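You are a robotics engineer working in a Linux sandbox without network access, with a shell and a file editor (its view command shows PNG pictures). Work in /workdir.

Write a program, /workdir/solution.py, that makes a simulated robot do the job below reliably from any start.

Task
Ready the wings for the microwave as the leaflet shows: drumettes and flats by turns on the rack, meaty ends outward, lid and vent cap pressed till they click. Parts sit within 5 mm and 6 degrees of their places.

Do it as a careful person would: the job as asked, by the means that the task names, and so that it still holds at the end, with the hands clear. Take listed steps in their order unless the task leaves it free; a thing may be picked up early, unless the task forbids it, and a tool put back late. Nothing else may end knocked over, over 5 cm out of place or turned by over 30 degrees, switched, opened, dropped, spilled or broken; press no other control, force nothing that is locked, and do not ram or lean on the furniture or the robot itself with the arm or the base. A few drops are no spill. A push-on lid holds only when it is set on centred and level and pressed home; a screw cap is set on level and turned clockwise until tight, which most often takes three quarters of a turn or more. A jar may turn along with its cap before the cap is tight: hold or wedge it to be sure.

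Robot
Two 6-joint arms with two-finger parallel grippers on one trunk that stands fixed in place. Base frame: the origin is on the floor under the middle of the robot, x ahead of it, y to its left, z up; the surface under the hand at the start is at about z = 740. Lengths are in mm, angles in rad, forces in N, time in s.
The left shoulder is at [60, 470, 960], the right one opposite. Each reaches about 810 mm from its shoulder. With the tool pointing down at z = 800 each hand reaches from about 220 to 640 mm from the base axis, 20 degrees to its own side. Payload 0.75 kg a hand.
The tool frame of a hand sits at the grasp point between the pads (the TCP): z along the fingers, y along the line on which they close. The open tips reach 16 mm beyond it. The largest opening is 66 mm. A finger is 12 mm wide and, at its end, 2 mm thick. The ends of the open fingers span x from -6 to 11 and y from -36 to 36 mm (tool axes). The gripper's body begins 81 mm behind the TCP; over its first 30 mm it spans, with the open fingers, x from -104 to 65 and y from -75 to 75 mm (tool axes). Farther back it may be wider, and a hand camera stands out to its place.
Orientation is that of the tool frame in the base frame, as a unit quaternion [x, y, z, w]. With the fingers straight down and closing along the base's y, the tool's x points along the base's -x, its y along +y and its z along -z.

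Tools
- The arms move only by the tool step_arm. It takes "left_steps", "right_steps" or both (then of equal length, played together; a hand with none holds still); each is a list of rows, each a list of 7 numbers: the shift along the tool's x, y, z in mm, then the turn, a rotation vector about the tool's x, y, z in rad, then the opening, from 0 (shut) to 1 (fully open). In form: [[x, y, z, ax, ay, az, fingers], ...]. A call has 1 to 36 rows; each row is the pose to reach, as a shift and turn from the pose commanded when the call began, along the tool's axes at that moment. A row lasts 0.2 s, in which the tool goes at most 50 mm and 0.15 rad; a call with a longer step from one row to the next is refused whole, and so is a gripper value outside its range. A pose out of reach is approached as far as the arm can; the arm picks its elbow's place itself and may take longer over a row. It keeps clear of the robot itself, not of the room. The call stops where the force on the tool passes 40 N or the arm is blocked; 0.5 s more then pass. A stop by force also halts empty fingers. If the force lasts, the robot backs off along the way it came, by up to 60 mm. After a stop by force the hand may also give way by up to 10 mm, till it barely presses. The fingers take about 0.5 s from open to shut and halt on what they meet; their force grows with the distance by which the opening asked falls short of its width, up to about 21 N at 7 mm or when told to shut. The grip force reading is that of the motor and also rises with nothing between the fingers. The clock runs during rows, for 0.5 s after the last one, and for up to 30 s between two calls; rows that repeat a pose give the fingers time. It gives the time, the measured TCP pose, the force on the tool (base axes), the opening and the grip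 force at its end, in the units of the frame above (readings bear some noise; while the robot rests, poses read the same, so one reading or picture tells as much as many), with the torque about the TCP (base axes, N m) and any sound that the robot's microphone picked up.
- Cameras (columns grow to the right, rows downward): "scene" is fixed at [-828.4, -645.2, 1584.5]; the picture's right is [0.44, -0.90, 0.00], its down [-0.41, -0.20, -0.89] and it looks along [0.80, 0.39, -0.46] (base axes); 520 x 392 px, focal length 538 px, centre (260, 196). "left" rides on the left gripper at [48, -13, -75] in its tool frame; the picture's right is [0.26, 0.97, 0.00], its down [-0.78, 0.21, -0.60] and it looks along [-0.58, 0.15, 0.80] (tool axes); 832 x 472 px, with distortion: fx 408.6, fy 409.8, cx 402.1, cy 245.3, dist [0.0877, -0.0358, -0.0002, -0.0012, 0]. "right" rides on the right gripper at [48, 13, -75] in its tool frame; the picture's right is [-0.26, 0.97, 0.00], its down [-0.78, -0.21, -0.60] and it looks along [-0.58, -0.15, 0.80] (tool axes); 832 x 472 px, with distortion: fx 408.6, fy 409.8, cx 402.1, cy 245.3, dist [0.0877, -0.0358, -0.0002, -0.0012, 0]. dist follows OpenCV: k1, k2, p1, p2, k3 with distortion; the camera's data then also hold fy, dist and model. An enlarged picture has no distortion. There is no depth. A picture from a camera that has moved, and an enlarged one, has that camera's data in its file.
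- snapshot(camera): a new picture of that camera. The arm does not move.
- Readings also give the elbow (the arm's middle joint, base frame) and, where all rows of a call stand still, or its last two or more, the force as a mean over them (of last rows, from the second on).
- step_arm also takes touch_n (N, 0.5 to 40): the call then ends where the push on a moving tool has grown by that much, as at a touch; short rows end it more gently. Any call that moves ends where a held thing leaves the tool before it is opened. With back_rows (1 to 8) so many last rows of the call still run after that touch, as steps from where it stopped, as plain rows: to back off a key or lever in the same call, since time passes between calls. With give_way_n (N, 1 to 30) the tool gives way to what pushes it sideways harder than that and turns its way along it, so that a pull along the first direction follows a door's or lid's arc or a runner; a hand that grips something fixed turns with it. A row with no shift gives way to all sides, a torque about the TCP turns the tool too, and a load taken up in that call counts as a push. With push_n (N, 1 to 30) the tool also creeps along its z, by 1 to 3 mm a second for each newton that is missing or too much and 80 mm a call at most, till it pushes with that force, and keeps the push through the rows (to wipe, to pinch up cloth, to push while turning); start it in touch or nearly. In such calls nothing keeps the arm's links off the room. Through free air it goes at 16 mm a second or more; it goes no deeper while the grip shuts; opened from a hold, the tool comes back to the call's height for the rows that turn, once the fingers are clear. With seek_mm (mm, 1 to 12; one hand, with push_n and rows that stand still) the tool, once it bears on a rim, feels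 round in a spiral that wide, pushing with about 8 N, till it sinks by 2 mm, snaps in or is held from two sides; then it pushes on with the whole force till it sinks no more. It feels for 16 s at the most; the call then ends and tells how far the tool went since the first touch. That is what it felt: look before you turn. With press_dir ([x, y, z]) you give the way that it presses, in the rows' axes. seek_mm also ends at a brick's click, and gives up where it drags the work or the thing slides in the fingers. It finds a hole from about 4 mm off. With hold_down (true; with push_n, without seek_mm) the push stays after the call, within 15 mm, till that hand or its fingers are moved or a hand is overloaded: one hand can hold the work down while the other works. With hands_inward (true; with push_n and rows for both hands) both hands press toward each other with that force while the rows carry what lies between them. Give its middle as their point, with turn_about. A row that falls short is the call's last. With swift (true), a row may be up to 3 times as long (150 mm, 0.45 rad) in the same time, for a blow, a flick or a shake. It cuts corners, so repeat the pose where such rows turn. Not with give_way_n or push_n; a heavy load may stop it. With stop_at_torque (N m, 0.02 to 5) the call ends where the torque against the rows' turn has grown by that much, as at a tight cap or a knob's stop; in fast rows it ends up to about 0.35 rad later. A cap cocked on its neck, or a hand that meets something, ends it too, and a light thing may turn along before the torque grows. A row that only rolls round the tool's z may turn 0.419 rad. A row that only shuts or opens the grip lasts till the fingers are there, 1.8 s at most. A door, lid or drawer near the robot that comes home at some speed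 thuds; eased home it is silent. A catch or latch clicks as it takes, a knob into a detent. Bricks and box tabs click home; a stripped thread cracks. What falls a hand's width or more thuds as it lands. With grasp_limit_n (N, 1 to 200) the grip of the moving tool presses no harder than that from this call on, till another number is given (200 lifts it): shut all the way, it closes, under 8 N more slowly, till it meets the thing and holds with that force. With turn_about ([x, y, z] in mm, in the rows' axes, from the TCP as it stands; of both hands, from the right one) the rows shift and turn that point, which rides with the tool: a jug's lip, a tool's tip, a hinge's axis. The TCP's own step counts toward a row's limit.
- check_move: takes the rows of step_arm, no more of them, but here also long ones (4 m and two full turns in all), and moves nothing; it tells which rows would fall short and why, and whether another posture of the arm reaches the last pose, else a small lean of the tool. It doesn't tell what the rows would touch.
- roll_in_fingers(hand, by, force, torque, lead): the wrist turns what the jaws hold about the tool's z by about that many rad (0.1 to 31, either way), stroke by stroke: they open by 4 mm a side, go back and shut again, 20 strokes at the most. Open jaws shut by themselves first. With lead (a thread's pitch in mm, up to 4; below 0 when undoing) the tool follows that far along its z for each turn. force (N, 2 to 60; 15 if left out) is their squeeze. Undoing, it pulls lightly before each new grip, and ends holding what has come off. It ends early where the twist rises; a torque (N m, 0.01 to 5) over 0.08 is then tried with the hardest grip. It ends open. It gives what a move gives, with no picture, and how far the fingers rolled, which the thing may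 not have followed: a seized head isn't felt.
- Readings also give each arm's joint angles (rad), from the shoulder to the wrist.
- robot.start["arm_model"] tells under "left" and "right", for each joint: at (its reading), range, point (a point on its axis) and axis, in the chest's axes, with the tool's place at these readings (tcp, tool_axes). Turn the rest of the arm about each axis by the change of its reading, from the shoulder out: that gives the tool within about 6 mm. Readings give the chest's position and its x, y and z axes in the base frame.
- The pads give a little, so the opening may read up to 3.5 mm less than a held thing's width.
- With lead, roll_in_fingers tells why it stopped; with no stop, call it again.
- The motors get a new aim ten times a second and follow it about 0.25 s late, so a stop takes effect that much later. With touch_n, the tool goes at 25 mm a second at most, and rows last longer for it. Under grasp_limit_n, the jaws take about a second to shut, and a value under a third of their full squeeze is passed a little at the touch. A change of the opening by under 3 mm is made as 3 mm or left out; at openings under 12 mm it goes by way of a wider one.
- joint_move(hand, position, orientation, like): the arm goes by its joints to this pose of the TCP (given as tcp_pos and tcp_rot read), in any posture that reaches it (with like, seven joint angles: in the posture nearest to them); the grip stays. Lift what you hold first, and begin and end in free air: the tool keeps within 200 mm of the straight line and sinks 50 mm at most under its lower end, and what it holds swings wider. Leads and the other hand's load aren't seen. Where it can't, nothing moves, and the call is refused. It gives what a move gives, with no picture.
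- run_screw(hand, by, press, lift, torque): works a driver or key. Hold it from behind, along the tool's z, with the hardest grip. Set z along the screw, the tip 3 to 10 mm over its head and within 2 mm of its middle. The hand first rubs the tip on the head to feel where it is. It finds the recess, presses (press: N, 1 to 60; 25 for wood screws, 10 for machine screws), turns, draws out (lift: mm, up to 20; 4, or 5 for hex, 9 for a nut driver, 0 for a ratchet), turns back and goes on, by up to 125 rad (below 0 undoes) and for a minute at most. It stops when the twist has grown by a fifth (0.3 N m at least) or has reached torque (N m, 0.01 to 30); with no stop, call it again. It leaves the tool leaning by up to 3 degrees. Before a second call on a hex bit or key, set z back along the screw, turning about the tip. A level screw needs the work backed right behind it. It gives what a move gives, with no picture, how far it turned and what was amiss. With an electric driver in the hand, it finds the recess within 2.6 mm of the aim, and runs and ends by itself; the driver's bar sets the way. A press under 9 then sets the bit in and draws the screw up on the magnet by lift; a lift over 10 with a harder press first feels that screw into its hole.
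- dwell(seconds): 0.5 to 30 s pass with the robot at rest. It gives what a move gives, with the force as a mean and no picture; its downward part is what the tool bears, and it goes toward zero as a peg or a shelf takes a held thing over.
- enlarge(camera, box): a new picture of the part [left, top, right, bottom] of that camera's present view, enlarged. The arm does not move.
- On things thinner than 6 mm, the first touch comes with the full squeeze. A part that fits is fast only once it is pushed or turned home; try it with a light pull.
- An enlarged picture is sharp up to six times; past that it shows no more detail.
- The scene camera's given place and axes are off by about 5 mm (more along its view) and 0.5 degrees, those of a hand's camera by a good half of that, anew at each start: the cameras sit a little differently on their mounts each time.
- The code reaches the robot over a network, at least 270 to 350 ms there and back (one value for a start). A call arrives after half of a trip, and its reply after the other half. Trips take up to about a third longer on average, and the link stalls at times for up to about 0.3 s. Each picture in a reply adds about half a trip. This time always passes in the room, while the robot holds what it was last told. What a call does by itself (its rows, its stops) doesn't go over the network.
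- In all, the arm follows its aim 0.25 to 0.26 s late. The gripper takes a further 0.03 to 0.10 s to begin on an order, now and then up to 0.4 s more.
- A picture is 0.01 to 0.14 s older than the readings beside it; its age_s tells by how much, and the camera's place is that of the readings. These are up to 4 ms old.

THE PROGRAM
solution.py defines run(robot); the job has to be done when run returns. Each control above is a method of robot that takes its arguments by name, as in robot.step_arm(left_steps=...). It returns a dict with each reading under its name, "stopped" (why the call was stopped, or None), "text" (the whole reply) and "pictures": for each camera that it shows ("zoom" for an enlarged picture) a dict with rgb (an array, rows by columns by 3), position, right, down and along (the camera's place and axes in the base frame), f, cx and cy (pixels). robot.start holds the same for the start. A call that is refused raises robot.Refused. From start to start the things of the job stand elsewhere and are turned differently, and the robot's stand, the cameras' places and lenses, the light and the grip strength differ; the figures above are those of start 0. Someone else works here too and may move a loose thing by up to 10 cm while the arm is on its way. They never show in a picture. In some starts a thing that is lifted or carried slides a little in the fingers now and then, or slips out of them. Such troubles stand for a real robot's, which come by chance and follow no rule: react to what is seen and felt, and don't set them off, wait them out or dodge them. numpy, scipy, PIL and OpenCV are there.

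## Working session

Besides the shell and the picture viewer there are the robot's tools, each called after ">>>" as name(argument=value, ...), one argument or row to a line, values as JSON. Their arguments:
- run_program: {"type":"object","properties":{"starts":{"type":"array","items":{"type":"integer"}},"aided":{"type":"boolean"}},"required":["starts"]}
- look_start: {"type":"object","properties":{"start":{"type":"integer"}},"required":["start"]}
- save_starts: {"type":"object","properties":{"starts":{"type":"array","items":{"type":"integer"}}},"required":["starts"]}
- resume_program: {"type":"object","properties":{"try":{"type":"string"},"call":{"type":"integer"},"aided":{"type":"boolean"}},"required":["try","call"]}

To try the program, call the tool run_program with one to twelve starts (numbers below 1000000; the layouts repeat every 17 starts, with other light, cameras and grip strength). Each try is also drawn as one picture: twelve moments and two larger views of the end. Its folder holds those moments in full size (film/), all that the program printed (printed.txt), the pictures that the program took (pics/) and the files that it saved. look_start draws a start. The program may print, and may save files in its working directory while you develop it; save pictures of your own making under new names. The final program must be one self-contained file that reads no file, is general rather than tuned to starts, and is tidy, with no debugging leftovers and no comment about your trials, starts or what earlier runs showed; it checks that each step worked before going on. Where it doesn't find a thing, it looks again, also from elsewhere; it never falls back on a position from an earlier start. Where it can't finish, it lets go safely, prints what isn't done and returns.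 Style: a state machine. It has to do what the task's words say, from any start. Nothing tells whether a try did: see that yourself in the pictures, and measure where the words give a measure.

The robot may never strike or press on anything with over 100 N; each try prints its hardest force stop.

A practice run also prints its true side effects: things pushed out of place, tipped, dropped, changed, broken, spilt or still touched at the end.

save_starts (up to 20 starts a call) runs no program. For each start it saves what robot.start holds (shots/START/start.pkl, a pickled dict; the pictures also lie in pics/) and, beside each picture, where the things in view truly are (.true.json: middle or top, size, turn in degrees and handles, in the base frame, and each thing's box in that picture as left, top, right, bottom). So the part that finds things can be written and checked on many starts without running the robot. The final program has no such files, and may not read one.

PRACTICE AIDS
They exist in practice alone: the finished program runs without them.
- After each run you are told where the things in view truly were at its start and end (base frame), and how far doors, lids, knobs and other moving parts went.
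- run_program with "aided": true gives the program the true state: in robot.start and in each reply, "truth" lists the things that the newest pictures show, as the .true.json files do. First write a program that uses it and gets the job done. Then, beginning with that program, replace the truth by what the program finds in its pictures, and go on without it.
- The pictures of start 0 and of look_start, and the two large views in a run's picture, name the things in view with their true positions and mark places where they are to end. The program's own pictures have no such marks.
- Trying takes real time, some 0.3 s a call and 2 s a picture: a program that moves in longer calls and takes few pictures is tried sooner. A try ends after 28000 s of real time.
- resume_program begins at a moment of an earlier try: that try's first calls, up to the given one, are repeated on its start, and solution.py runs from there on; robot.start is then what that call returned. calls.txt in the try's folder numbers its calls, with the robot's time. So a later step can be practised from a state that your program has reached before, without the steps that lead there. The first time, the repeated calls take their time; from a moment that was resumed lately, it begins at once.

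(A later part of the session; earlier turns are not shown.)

View /tmp/a.png

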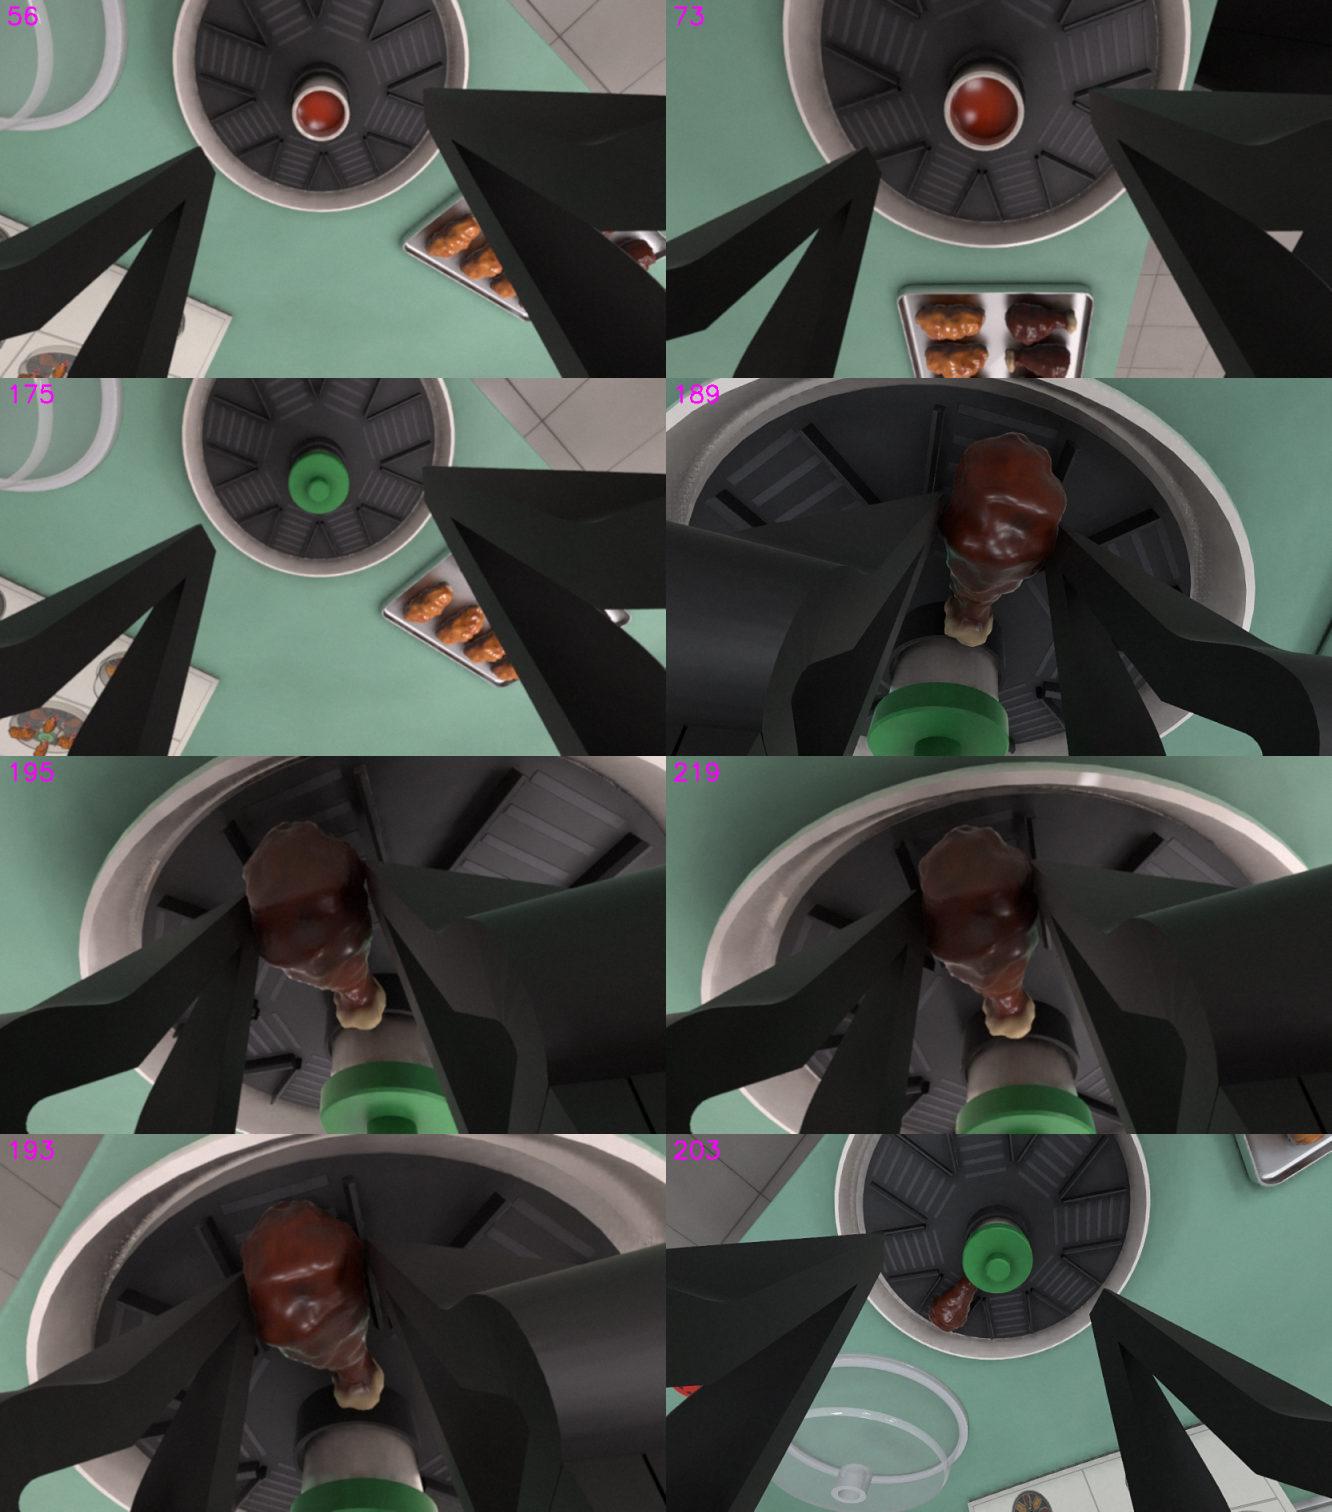

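```bash
cd /workdir; ls; wc -l src/*; cat dev/mk.sh; cat dev/wrap.py; cat dev/z1.py
```

```text
__pycache__
dev
pics
runs
shots
solution.py
src
start0
  160 src/a_geometry.py
   82 src/b_camera.py
   95 src/c_shapes.py
  153 src/d_parts.py
   88 src/e_wings.py
   79 src/f_calibration.py
  155 src/g_arm.py
  191 src/h_bench.py
  221 src/i_hands.py
  238 src/j_job.py
 1462 total
#!/bin/bash
# mk.sh [devfile]: builds solution.py
cd /workdir; cat src/[a-z]_*.py > solution.py
if [ -n "$1" ]; then cat dev/wrap.py dev/$1 >> solution.py; fi
python3 -m py_compile solution.py && wc -l solution.py


# ======== dev only
import pickle as _pk, time as _tm, traceback as _tb
np.set_printoptions(precision=2, suppress=True, linewidth=170)
class Logged:
    def __init__(s, robot):
        s._r=robot; s.start=robot.start; s.Refused=robot.Refused; s.log=[('start',None,s._strip(robot.start))]; s.truth={}; s.looks=[]; s.seen=[]
        s._truth(robot.start)
    def _strip(s,r):
        d={k:v for k,v in r.items() if k!='pictures'}
        d['pictures']={c:{k:v for k,v in p.items() if k!='rgb'} for c,p in r.get('pictures',{}).items()}
        return d
    def _truth(s,r):
        if r.get('truth') is not None: s.seen=r['truth']; s.truth.update({t['name']:t for t in r['truth']})
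    def __getattr__(s,name):
        def call(**k):
            try: r=getattr(s._r,name)(**k)
            except s.Refused as e:
                s.log.append((name,k,{'refused':str(e),'pictures':{}})); raise
            s.log.append((name,k,s._strip(r))); s._truth(r); return r
        return call
    def save(s): _pk.dump((s.log,s.looks),open('log.pkl','wb'))
def odd(reply):
    return [x for x in reply['text'].split('\n') if not x.startswith(('left_','right_','clock','chest','left joints','right joints','head '))]
NAMES={'dish':'round baking dish','rack':'crisping rack','pot':'sauce pot','lid':'sauce pot lid','cap':'vent cap','cover':'splash cover','drumette':'barbecue drumette','flat':'honey wing flat'}
UN=np.repeat([DEG,1,DEG,1,DEG],[6,3,3,1,2])
def spy(cls,name,fn):
    f=getattr(cls,name)
    def g(*a,**k):
        r=f(*a,**k); fn(r,*a,**k); return r
    setattr(cls,name,g)
def tru(r,part,near=None):
    ts=[t for t in r.seen if t['name']==NAMES[part.name]] or ([r.truth[NAMES[part.name]]] if NAMES[part.name] in r.truth and near is None else [])
    if not ts: return None
    t=ts[0] if near is None else min(ts,key=lambda t:norm(np.array(t['centre'][:2])-near[:2]))
    return np.array([*t['centre'][:2],t['foot_top_z'][0],t['yaw'],t['tilt']])
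def watch(r):
    def rec(v,arm): r.looks.append(dict(call=len(r.log)-1,side=arm.side,error=arm.calibration.error.copy(),doubt=arm.calibration.doubt.copy(),width=arm.width)); v.n=len(r.looks)-1
    spy(Arm,'look',rec)
def tline(r,part,pose):
    t=tru(r,part,pose[:3,3]) if part in MESHES else tru(r,part)
    if t is None: return 'no truth'
    return 'err %s yaw %.1f tilt %.1f/%.0f'%((pose[:3,3]-t[:3]).round(1),np.degrees(wrap(yaw_of(pose)-np.radians(t[3]),2*np.pi if part in MESHES else np.pi/4)),np.degrees(tilt_of(pose)),t[4])
_run=run
def run(robot):
    r=Logged(robot); watch(r); J=Job(r); H=J.hands; out=open('trace.txt','w'); last={}
    def P(*a): print(len(r.log)-1,'L%d'%(len(r.looks)-1),*a,file=out); out.flush()
    g=globals(); f0=g['fit_part']
    def fp(view,part,*a,**k):
        f=f0(view,part,*a,**k); last.setdefault('fits',[]).append('%.2f/%d'%(f.share,f.count)); return f
    g['fit_part']=fp
    def fits(): return ' '.join(last.pop('fits',[]))
    spy(Bench,'sight',lambda res,s,arm,view,part,near,span:P('  sight',arm.side,part.name,None if res is None else '%s %s'%(res[:3,3].round(1),tline(r,part,res)),fits()))
    spy(Bench,'wings_in',lambda res,s,*a:(fits(),[P('  wing',w.kind.name,w.pose[:3,3].round(1),tline(r,w.kind,w.pose),'sure %.2f'%w.sure) for w in res]))
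    spy(Hands,'look_in_hand',lambda res,s:P('  held',s.hold.part.name,s.hold.pose[:3,3].round(1),(s.hold.arm.tool@s.hold.pose)[:3,3].round(1),tline(r,s.hold.part,s.hold.arm.tool@s.hold.pose),fits(),'w',s.hold.arm.width))
    spy(Hands,'approach',lambda res,s,arm,part,*a:P('approach',arm.side,part.name,'tool',res[1][:3,3].round(),'lean %.0f'%np.degrees(np.arccos(-res[1][2,2])),'q',arm.calibration.joints(res[1])))
    spy(Hands,'reach',lambda res,s,arm,tool,o:P(' reached',gap(tool,arm.tool)/[1,1,1,DEG,DEG,DEG]))
    spy(Hands,'lower',lambda res,s,t,h:P(' lowered',res,gap(t,s.hold.arm.tool@s.hold.pose)/[1,1,1,DEG,DEG,DEG],'q',s.hold.arm.joints,'F',s.hold.arm.reply[s.hold.arm.side+'_contact_force']))
    spy(Hands,'witness',lambda res,s:P('  witness',res,s.places[DISH][:3,3].round(1),tline(r,DISH,s.places[DISH]),fits()))
    spy(Hands,'drag',lambda res,s,arm,step:P('dragged',arm.side,step))
    spy(Arm,'press',lambda res,a,f:P(' pressed',a.clicks,[(np.round(x[2][a.side+'_contact_force']),np.round(x[2][a.side+'_tcp_pos'],1)) for x in r.log[-5:] if a.side+'_tcp_pos' in x[2]]))
    spy(Arm,'take_in',lambda res,a,rep:[P('  !!',x) for x in odd(rep) if x and not x.startswith('stops so')])
    spy(Job,'move_wing',lambda res,s,w,goal:P('MOVED',w.kind.name,'corrections',s.corrections))
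    def wrapstate(name,f):
        def h():
            P('STATE',name,'cpu %.0f'%_tm.process_time())
            try: return f()
            except Setback as e: P('SETBACK',e); raise
        return h
    J.states=[(n,wrapstate(n,f)) for n,f in J.states]
    try: J.run()
    except Exception: _tb.print_exc()
    finally: r.save(); print('calls',len(r.log),'looks',len(r.looks),'clock',H.left.reply['clock'],H.right.reply['clock'])
```

```bash
cd /workdir; cat src/a_geometry.py src/b_camera.py src/c_shapes.py src/d_parts.py
```

```text
"""Assemble the microwave wing platter as its leaflet shows.

Order: dish, rack, sauce pot, lid, drumettes, flats, cover, vent cap.
Lengths are in mm and angles in rad. A pose is a 4 x 4 matrix in the base frame.
"""
import itertools
import re
from collections import Counter, namedtuple
from dataclasses import dataclass

import cv2
import numpy as np
from scipy.ndimage import distance_transform_edt, map_coordinates
from scipy.optimize import least_squares
from scipy.spatial.transform import Rotation

norm, inv = np.linalg.norm, np.linalg.inv
DEG = np.pi / 180
TABLE = 740.0
FULL_OPENING = 66.0


class Setback(Exception):
    """A step did not work this time."""


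def options(*ranges):
    """Every combination of the ranges' values, one array for each range."""
    return np.array(list(itertools.product(*ranges)), float).T


# ---------------------------------------------------------------- poses

def turn(axis, angle):
    """Rotation matrices about the x, y or z axis (0, 1, 2)."""
    i, j = (axis + 1) % 3, (axis + 2) % 3
    m = np.zeros(np.shape(angle) + (3, 3))
    m[..., axis, axis] = 1
    m[..., i, i] = m[..., j, j] = np.cos(angle)
    m[..., j, i] = np.sin(angle)
    m[..., i, j] = -np.sin(angle)
    return m


def frame(rot, pos):
    pose = np.zeros(np.broadcast_shapes(np.shape(rot)[:-2], np.shape(pos)[:-1]) + (4, 4))
    pose[..., :3, :3], pose[..., :3, 3], pose[..., 3, 3] = rot, pos, 1
    return pose


def level(x, y, z, yaw=0.0):
    return frame(turn(2, yaw), [x, y, z])


def raised(pose, height):
    return level(0, 0, height) @ pose


def nudged(pose, step):
    """The pose shifted by step[:3] and turned about its own origin by step[3:] (base axes)."""
    return frame(Rotation.from_rotvec(step[3:]).as_matrix() @ pose[:3, :3], pose[:3, 3] + step[:3])


def gap(a, b):
    """The step that nudges pose a to pose b."""
    twist = Rotation.from_matrix(b[..., :3, :3] @ np.swapaxes(a[..., :3, :3], -1, -2)).as_rotvec()
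    return np.concatenate([b[..., :3, 3] - a[..., :3, 3], twist], axis=-1)


def carry(pose, points):
    return np.asarray(points, float) @ pose[:3, :3].T + pose[:3, 3]


def yaw_of(pose):
    return np.arctan2(pose[..., 1, 0], pose[..., 0, 0])


def tilt_of(pose):
    return np.arccos(min(1.0, pose[2, 2]))


def heading_of(tool):
    """The direction that a hand's camera faces."""
    return np.arctan2(-tool[..., 0, 1], tool[..., 1, 1])


def apart(a, b):
    """The level distance between two poses."""
    return norm(a[..., :2, 3] - b[..., :2, 3], axis=-1)


def wrap(angle, period=2 * np.pi):
    return (angle + period / 2) % period - period / 2


def heading_vector(angle):
    return np.stack([np.cos(angle), np.sin(angle), np.zeros_like(angle)], axis=-1)


def circle(radius, z, count=48):
    return radius * heading_vector(np.arange(count) * 2 * np.pi / count) + [0, 0, z]


def hand_rotation(heading, tilt=0.0, roll=0.0):
    """Fingers down with the camera facing the heading, then swung toward it by tilt and to its left by roll."""
    return turn(2, heading) @ turn(1, -tilt) @ turn(0, roll) @ np.diag([-1.0, 1.0, -1.0])


class Linkage:
    """Kinematics of an arm. Joints: waist, shoulder, elbow, forearm roll, wrist pitch, wrist roll."""
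    LOW = np.array([-2.0, -0.9, 0.22, -1.6, 0.25, -3.0])
    HIGH = np.array([2.0, 1.405, 2.5, 1.6, 2.15, 3.0])
    EASE = np.array([0.2, 0.14, 0.4, 0.3, 0.2, 0.3])
    FLANGE = turn(1, np.pi / 2)

    def __init__(self, start, side):
        model = start["arm_model"][side]
        shoulder, elbow, wrist = np.array(model["point"])[[1, 3, 5]]
        self.shoulder = np.array(start["chest position"]) + shoulder @ np.array(start["chest axes"])
        self.upper, self.fore, self.hand = norm(elbow - shoulder), norm(wrist - elbow), norm(model["tcp"] - wrist)

    def forward(self, joints):
        q = np.moveaxis(joints, -1, 0)
        upper = turn(2, q[0]) @ turn(1, q[1] - np.pi / 2)
        fore = upper @ turn(1, q[2])
        rot = fore @ turn(0, q[3]) @ turn(1, q[4]) @ turn(0, q[5]) @ self.FLANGE
        wrist = self.shoulder + self.upper * upper[..., 0] + self.fore * fore[..., 0]
        return frame(rot, wrist + self.hand * rot[..., 2])

    def wrist(self, pose):
        return pose[..., :3, 3] - self.hand * pose[..., :3, 2] - self.shoulder

    def inverse(self, pose):
        """Joint angles for tool poses; out of reach, the elbow comes out straight."""
        x, y, z = np.moveaxis(self.wrist(pose), -1, 0)
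        bend = (x * x + y * y + z * z - self.upper ** 2 - self.fore ** 2) / (2 * self.upper * self.fore)
        elbow = np.arccos(np.clip(bend, -1, 1))
        waist = np.arctan2(y, x)
        shoulder = np.arctan2(np.hypot(x, y), z) - np.arctan2(self.fore * np.sin(elbow),
                                                              self.upper + self.fore * np.cos(elbow))
        fore = turn(2, waist) @ turn(1, shoulder + elbow - np.pi / 2)
        m = np.swapaxes(fore, -1, -2) @ pose[..., :3, :3] @ self.FLANGE.T
        return np.stack([waist, shoulder, elbow, np.arctan2(m[..., 1, 0], -m[..., 2, 0]),
                         np.arccos(np.clip(m[..., 0, 0], -1, 1)), np.arctan2(m[..., 0, 1], m[..., 0, 2])], axis=-1)

    def way(self, first, last, shares):
        """Postures between two others, along which the wrist's reach and the tool's height change evenly."""
        shares = np.r_[0, 1, shares]
        joints = first + np.outer(shares, last - first)
        poses = self.forward(joints)
        now = np.column_stack([norm(self.wrist(poses)[:, :2], axis=1), poses[:, 2, 3]])
        out, up = (now[0] + np.outer(shares, now[1] - now[0]) - now).T
        poses[:, :3, 3] += out[:, None] * heading_vector(joints[:, 0]) + np.outer(up, [0, 0, 1])
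        return self.inverse(poses[2:])

    def strain(self, joints):
        """A cost that rises as a joint nears the end of its range, and is infinite beyond it."""
        room = np.minimum(joints - self.LOW, self.HIGH - joints) / self.EASE
        cost = 2 * (np.maximum(0, 1 - room) ** 2).sum(axis=-1) + 0.02 * joints[..., 5] ** 2
        return np.where(room.min(axis=-1) > 0, cost, np.inf)


# ---------------------------------------------------------------- pictures

def camera_pose(picture):
    u, _, vt = np.linalg.svd(np.array([picture["right"], picture["down"], picture["along"]], float).T)
    return frame(u @ vt, picture["position"])


def colour_classes(grey, red, warm, green):
    """Maps from -1 to 1 that tell how well each pixel has a named colour."""
    def within(cue, low, high, soft=2):
        return np.clip(np.minimum(cue - low, high - cue) / soft, -1, 1)

    mint = np.minimum(within(green, 6, 22), within(red, -32, -7))
    light = np.median(grey[mint > 0]) if (mint > 0).mean() > 0.03 else 128
    neutral = np.minimum(within(green, -9, 6), within(red, -7, 16))
    meat = within(warm, 27, 200, 4)
    return {"mint": mint,
            "barbecue": np.minimum(meat, within(red, 0.71 * warm, 0.93 * warm)),
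            "honey": np.minimum(meat, within(red, 0.42 * warm, 0.71 * warm)),
            "black": np.minimum(neutral, within(grey, 0, 0.85 * light, 5)),
            "white": np.minimum(neutral, within(grey, 0.85 * light, 999, 5)),
            "lime": np.minimum(within(green, 24, 200, 4), within(red, -200, -20, 4)),
            "scarlet": np.minimum(within(red, 45, 200, 6), within(warm - red, -15, 7, 3)),
            "sauce": np.minimum(within(red, 35, 200, 6), within(warm - red, 5, 40, 3))}


class View:
    """A hand camera's picture, with the camera's pose and a mask of what is hidden."""

    def __init__(self, picture, pose):
        self.pose, self.eye = pose, pose[:3, 3]
        self.focal = np.array([picture["f"], picture.get("fy", picture["f"])])
        self.centre = np.array([picture["cx"], picture["cy"]]) - 0.5
        self.distortion = np.array(picture.get("dist", np.zeros(5)), float)
        self.rgb = picture["rgb"]
        self.hidden = np.zeros(self.rgb.shape[:2], np.uint8)
        r, g, b = np.moveaxis(cv2.GaussianBlur(self.rgb.astype(np.float32), (0, 0), 0.8) + 12, -1, 0)
        total = r + g + b
        self.cues = {"grey": np.sqrt(total) * 6, "red": 200 * (r - g) / total, "warm": 200 * (r - b) / total,
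                     "green": 200 * (g - (r + b) / 2) / total}
        self.cues.update(colour_classes(**self.cues))

    def project(self, points):
        x, y, z = np.moveaxis((np.asarray(points, float) - self.eye) @ self.pose[:3, :3], -1, 0)
        x, y = x / np.maximum(z, 1.0), y / np.maximum(z, 1.0)
        k1, k2, p1, p2, k3 = self.distortion
        r2 = np.minimum(x * x + y * y, 2.2)
        k = 1 + r2 * (k1 + r2 * (k2 + r2 * k3))
        near = r2 < 2.2
        return np.stack([x * k + near * (2 * p1 * x * y + p2 * (r2 + 2 * x * x)),
                         y * k + near * (p1 * (r2 + 2 * y * y) + 2 * p2 * x * y)], -1) * self.focal + self.centre

    def outline(self, points, margin=0):
        """Mask of the convex body that these points span."""
        mask = np.zeros_like(self.hidden)
        ahead = (points - self.eye) @ self.pose[:3, 2] > 5
        if ahead.sum() > 2:
            hull = cv2.convexHull(np.clip(self.project(points[ahead]), -8000, 8000).round().astype(np.int32))
            cv2.fillConvexPoly(mask, hull, 1)
            if margin:
                cv2.polylines(mask, [hull], True, 1, 2 * margin)
        return mask

    def hide(self, points, margin=3):
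        self.hidden |= self.outline(points, margin)

    def patches(self, colours, margin):
        """Mask of what has one of these colours."""
        mask = (np.max([self.cues[colour] for colour in colours], axis=0) > 0).astype(np.uint8)
        return cv2.dilate(cv2.morphologyEx(mask, cv2.MORPH_OPEN, np.ones((3, 3))), np.ones((2 * margin + 1,) * 2))

    def shows(self, pixels, hidden=None):
        hidden = self.hidden if hidden is None else hidden
        limit = np.array(hidden.shape[::-1]) - 3
        inside = ((pixels > 2) & (pixels < limit)).all(axis=-1)
        index = np.clip(pixels, 0, limit).round().astype(int)
        return inside & (hidden[index[..., 1], index[..., 0]] == 0)

    def sample(self, cue, pixels):
        return map_coordinates(self.cues[cue], [pixels[..., 1], pixels[..., 0]], order=1, mode="nearest")


# ---------------------------------------------------------------- fitting edges to a picture

# An edge is a set of points with their tangents, the way across it, and how colour cues change that way
# (1: rises, -1: falls, 0: either).
Edge = namedtuple("Edge", "points along across cues")
Fit = namedtuple("Fit", "pose covariance share count")


def ring_edge(eye, radius, z, side=None, **cues):
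    """A level circle; side keeps only the half that is 'near' to or 'far' from the eye."""
    out = circle(1, 0, int(np.clip(2 * radius, 24, 140)))
    points = radius * out + [0, 0, z]
    facing = (out * (eye - points)).sum(axis=1) / norm(eye - points, axis=1)
    keep = {None: facing < 2, "near": facing > 0.08, "far": facing < 0}[side]
    return Edge(points[keep], np.cross([0, 0, 1], out[keep]), out[keep], cues)


def wall_edge(eye, radius, bottom, top, **cues):
    """The two outlines of an upright cylinder."""
    spread = np.arccos(min(1.0, radius / max(1.0, norm(eye[:2]))))
    heights = np.linspace(bottom, top, 12)[1:-1] if spread > 0.5 else np.zeros(0)
    out = heading_vector(np.arctan2(eye[1], eye[0]) + np.repeat([-spread, spread], len(heights)))
    up = np.tile([0.0, 0, 1], (len(out), 1))
    return Edge(radius * out + up * np.tile(heights, 2)[:, None], up, out, cues)


def body_edge(eye, mesh):
    """The outline of a wing, given as a stack of cross-sections."""
    middle = mesh.mean(axis=(0, 1))
    distance = norm(middle - eye)
    ahead = (middle - eye) / distance
    plane = np.linalg.svd(ahead[None])[2][1:]
    depth = (mesh - eye) @ ahead
    flat = (mesh - eye) @ plane.T * (4 * distance / np.maximum(depth, 20))[..., None] + 300
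    mask = np.zeros((600, 600), np.uint8)
    for pair in zip(flat, flat[1:]):
        cv2.fillConvexPoly(mask, cv2.convexHull(np.vstack(pair).round().astype(np.int32)), 1)
    line = cv2.findContours(mask, cv2.RETR_EXTERNAL, cv2.CHAIN_APPROX_NONE)[0][0][:, 0].astype(float)
    tangent = (np.roll(line, -7, axis=0) - np.roll(line, 7, axis=0))[::9]
    tangent /= norm(tangent, axis=1, keepdims=True) + 1e-9
    nearest = np.argmin(norm(line[::9, None] - flat.reshape(-1, 2), axis=-1), axis=1)
    points = eye + (ahead + (line[::9] - 300) @ plane / (4 * distance)) * depth.ravel()[nearest, None]
    return Edge(points, tangent @ plane, (tangent[:, ::-1] * [-1, 1]) @ plane, {"warm": -1, "grey": 0})


def trace(view, pose, edges, reach, hidden):
    """Search across each edge for where the picture shows it: points, normals, found pixels, and which were found."""
    steps = np.arange(-reach - 1, reach + 1.01, 0.5)
    results = []
    for edge in edges:
        points = carry(pose, edge.points)
        pixels = view.project(points)
        keep = view.shows(pixels, hidden)
        points, pixels = points[keep], pixels[keep]
        along = view.project(points + 0.2 * edge.along[keep] @ pose[:3, :3].T) - pixels
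        along /= norm(along, axis=1, keepdims=True) + 1e-9
        normal = along[:, ::-1] * [1, -1]
        across = view.project(points + 0.2 * edge.across[keep] @ pose[:3, :3].T) - pixels
        normal *= np.where((across * normal).sum(axis=1) < 0, -1, 1)[:, None]
        line = pixels[:, None] + steps[:, None] * normal[:, None]
        slope = 0
        for cue, sign in edge.cues.items():
            profile = sum(view.sample(cue, line + k * along[:, None]) for k in (-1.5, 0, 1.5)) / 3
            change = profile[:, 2:] - profile[:, :-2]
            slope += sign * change if sign else abs(change)
        best = 1 + np.argmax(slope[:, 1:-1] / (1 + (steps[2:-2] / reach) ** 2), axis=1)
        before, peak, after = (slope[np.arange(len(best)), best + k] for k in (-1, 0, 1))
        between = np.clip(0.25 * (before - after) / np.minimum(before - 2 * peak + after, -1e-6), -0.5, 0.5)
        found = pixels + (steps[best + 1] + between)[:, None] * normal
        good = (peak > 1.2) & (peak >= 0.97 * np.maximum(before, after)) & view.shows(found, hidden)
        results.append((edge.points[keep], normal, found, good))
    return [np.concatenate(column) for column in zip(*results)]


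def fit_edges(view, edges_from, pose, guess, spread, reaches, hidden, grain):
    """Refine a pose till the part's edges lie on the picture's. spread: how far it may lie from the guess."""
    prior = np.diag(1 / np.asarray(spread, float) ** 2)
    for reach in reaches:
        local, normal, found, good = trace(view, pose, edges_from(carry(inv(pose), view.eye)), reach, hidden)
        for _ in range(4):
            points = carry(pose, local)
            pixels = view.project(points)
            miss = ((found - pixels) * normal).sum(axis=1)
            slope = np.stack([((view.project(points + 0.1 * e) - pixels) * normal).sum(axis=1) * 10
                              for e in np.eye(3)], axis=1)
            jacobian = np.hstack([slope, np.cross(points - pose[:3, 3], slope)])
            scale = max(0.6 * grain, reach / 4)
            weight = good / (scale ** 2 + miss ** 2) / (1 + good.sum() / 60)
            information = jacobian.T @ (weight[:, None] * jacobian)
            pose = nudged(pose, np.linalg.solve(information + prior,
                                                jacobian.T @ (weight * miss) - prior @ gap(guess, pose)))
    count = int((good & (abs(miss) < 1.2 * grain)).sum())
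    return Fit(pose, inv(information + prior), count / max(1, len(good)), count)


# ---------------------------------------------------------------- the parts

def rack_ribs(offset=0.0):
    """Points along the rack's slats and rails, shifted across them by offset half widths, and that direction."""
    bay, slat, side = options(range(8), range(7), (-12, 0, 12))
    out = heading_vector(bay * np.pi / 4)
    slats = out * (52 + 9 * slat + 1.5 * offset)[:, None] + np.cross([0, 0, 1], out) * side[:, None] + [0, 0, 3.2]
    bay, radius, side = options(range(8), range(63, 100, 7), (-21.65, 21.65))
    sideways = heading_vector((bay + 2) * np.pi / 4)
    rails = heading_vector(bay * np.pi / 4) * radius[:, None] + sideways * (side + 0.9 * offset)[:, None] + [0, 0, 11]
    return np.vstack([slats, rails]), np.vstack([out, sideways])


def rack_pattern(view, pose, hidden):
    pixels = [view.project(carry(pose, rack_ribs(offset)[0])) for offset in (0, -3, 3)]
    rib, before, after = (view.sample("grey", p) for p in pixels)
    return (np.clip(rib - np.maximum(before, after), -2, 4) * view.shows(pixels[0], hidden)).sum()


def cap_pattern(view, pose, hidden):
    pixels = view.project(carry(pose, circle(12.3, 17, 8)))
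    return (np.maximum(0, 50 - view.sample("red", pixels)) * view.shows(pixels, hidden)).sum()


def dish_edges(eye):
    return [ring_edge(eye, 123, 30, "far", green=1), ring_edge(eye, 123, 30, "near", grey=-1)]


def rack_outline(eye):
    return [ring_edge(eye, 112, 3, "far", grey=1), ring_edge(eye, 112, 0, "near", grey=1)]


def rack_edges(eye):
    ribs = [(*rack_ribs(side), -side) for side in (-1, 1)]
    return rack_outline(eye) + [Edge(points, np.cross([0, 0, 1], out), out, {"grey": sign})
                                for points, out, sign in ribs]


def pot_edges(eye):
    return [ring_edge(eye, 23, 48, grey=-1), ring_edge(eye, 20, 48, red=-1)]


def lid_edges(eye):
    return [ring_edge(eye, 26.5, 9, "far", green=-1), ring_edge(eye, 26.5, 0, "near", green=-1),
            wall_edge(eye, 26.5, 0, 9, green=-1)]


def cap_outline(eye):
    return [ring_edge(eye, 23, 15, "far", red=-1), ring_edge(eye, 23, 0, "near", red=-1),
            wall_edge(eye, 23, 0, 15, red=-1)]


def cap_edges(eye):
    out = np.tile(circle(1, 0, 6), (8, 1))
    holes = np.repeat(circle(12.3, 17, 8), 6, axis=0) + 2.3 * out
    return cap_outline(eye) + [Edge(holes, np.cross([0, 0, 1], out), out, {"red": 1})]


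def cover_edges(eye):
    return [ring_edge(eye, 129.8, 0, "near", green=1), ring_edge(eye, 129.8, 11.5, "far", green=1),
            ring_edge(eye, 19.1, 94.4, "far", green=1, grey=-1), ring_edge(eye, 19.1, 70, "near", green=1, grey=-1),
            wall_edge(eye, 19.1, 70, 94, green=1, grey=-1), ring_edge(eye, 12, 94.4, grey=1)]


@dataclass(eq=False)
class Part:
    """A kind of thing: how it looks, how it is held and where it belongs. Its origin is the middle of its foot."""
    name: str
    radius: float
    height: float
    edges: object  # gives the edges that show from an eye
    stencil: tuple = ()  # rings in which it shows a colour: (colour, weight, inner radius, outer radius, height)
    seated_stencil: tuple = ()  # the same on the platter, where that differs
    outline: object = None  # the edges that do not depend on how it is turned, where these are not all
    pattern: object = None  # tells how well its eightfold pattern lies on a picture
    roughness: float = 0.25
    handle: float = 0.0  # where along its x it is held
    width: float = 0.0  # across the handle
    squeeze: float = 200.0  # the most that the fingers may press on it, in N
    tips: float = 0.0  # height of the fingertips that hold it
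    lean: float = 0.0  # the most that the hand may tilt on it
    seat: float = TABLE  # height of its foot in the finished platter
    entry: float = 0.0  # how far above the seat it enters what takes it

    def hull(self, pose):
        return carry(pose, np.vstack([circle(self.radius, 0), circle(self.radius, self.height)]))


DISH = Part("dish", 123, 30, dish_edges,
            (("mint", -1, 0, 112, 30), ("white", 1, 100, 118, 30), ("mint", 2, 130, 146, 30)),
            handle=98, tips=21, lean=25 * DEG)
RACK = Part("rack", 112, 24, rack_edges, (("black", 1, 0, 104, 3), ("black", -1, 118, 130, 3)),
            (("mint", -1, 0, 112, 25), ("black", 1, 30, 104, 3), ("white", 1, 116, 122, 25), ("mint", 2, 130, 146, 25)),
            rack_outline, rack_pattern, width=54, tips=8, lean=43 * DEG, seat=TABLE + 5, entry=25)
POT = Part("pot", 23, 48, pot_edges, (("sauce", 2, 0, 12, 38), ("white", 1, 20, 24, 48), ("sauce", -1, 27, 40, 38)),
           width=46, tips=28, lean=30 * DEG, seat=TABLE + 9, entry=20)
LID = Part("lid", 26.5, 23, lid_edges, (("lime", 1, 0, 24, 10), ("lime", -1, 32, 42, 10)),
           width=18, tips=11.5, lean=25 * DEG, seat=TABLE + 50, entry=7)
COVER = Part("cover", 130, 94, cover_edges,
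             (("mint", -2, 120, 127, 5), ("mint", 1, 134, 146, 5), ("mint", 1, 30, 105, 5), ("mint", -1, 11, 18, 94)),
             (("mint", -1, 0, 127, 5), ("mint", 1, 134, 146, 5), ("white", 1, 12, 18, 94)),
             width=38, tips=74, lean=35 * DEG, seat=TABLE + 22, entry=8)
CAP = Part("cap", 23, 17, cap_edges, (("scarlet", 1, 0, 21, 16), ("scarlet", -1, 32, 42, 16)), (),
           cap_outline, cap_pattern, width=46, tips=3, lean=25 * DEG, seat=TABLE + 105, entry=11)


def plan_grid(centre, half, step):
    xs, ys = (c + np.arange(-half, half + 1, step) for c in centre[:2])
    return np.stack([*np.meshgrid(xs, ys, indexing="ij"), np.zeros((len(xs), len(ys)))], axis=-1)


def plan_view(view, cue, grid, z):
    """A cue as seen from straight above at height z; zero where the picture does not show it."""
    pixels = view.project(grid + [0, 0, z])
    return view.sample(cue, pixels) * view.shows(pixels)


def spot(view, stencil, centre, span, foot):
    """The best few poses within span of the centre at which the picture's colours match a stencil."""
    outer = max(ring[3] for ring in stencil)
    step = 4.0 if outer > 80 else 2.5
    grid = plan_grid(centre, span + outer, step)
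    radii = norm(plan_grid((0, 0), step * (outer // step), step), axis=-1)
    score = 0
    for colour, weight, low, high, z in stencil:
        kernel = ((radii >= low) & (radii <= high)).astype(np.float32)
        score += weight * cv2.filter2D(plan_view(view, colour, grid, foot + z), -1, kernel / kernel.sum(),
                                       borderType=cv2.BORDER_CONSTANT)
    score /= sum(abs(ring[1]) for ring in stencil)
    score[norm(grid[..., :2] - centre[:2], axis=-1) > span] = -1
    for _ in range(3):
        best = np.unravel_index(np.argmax(score), score.shape)
        if score[best] < 0.25:
            return
        yield level(*grid[best][:2], foot)
        score[norm(grid - grid[best], axis=-1) < 0.6 * outer] = -1


def fit_part(view, part, guess, spread, hidden=None):
    """Fit a part from a guess that is some millimetres off."""
    pixels_per_mm = view.focal[0] / norm(guess[:3, 3] - view.eye)
    grain = max(1.0, part.roughness * pixels_per_mm / 1.2)
    wide = np.clip(2.0 * max(spread[:3]) * pixels_per_mm, 5, 22)
    pose = fit_edges(view, part.outline or part.edges, guess, guess, spread, (wide, wide / 2, 3 * grain),
                     hidden, grain).pose
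    if part.pattern:
        turns = [level(0, 0, 0, yaw) for yaw in np.arange(-22.5, 22.5, 0.75) * DEG]
        scores = np.array([part.pattern(view, pose @ trial, hidden) for trial in turns])
        best = turns[np.argmax(sum(np.roll(scores, k) * (5 - abs(k)) for k in range(-4, 5)))]
        pose, guess = pose @ best, guess @ best
    return fit_edges(view, part.edges, pose, guess, spread, grain * np.array([2.5, 2, 2]), hidden, grain)
```

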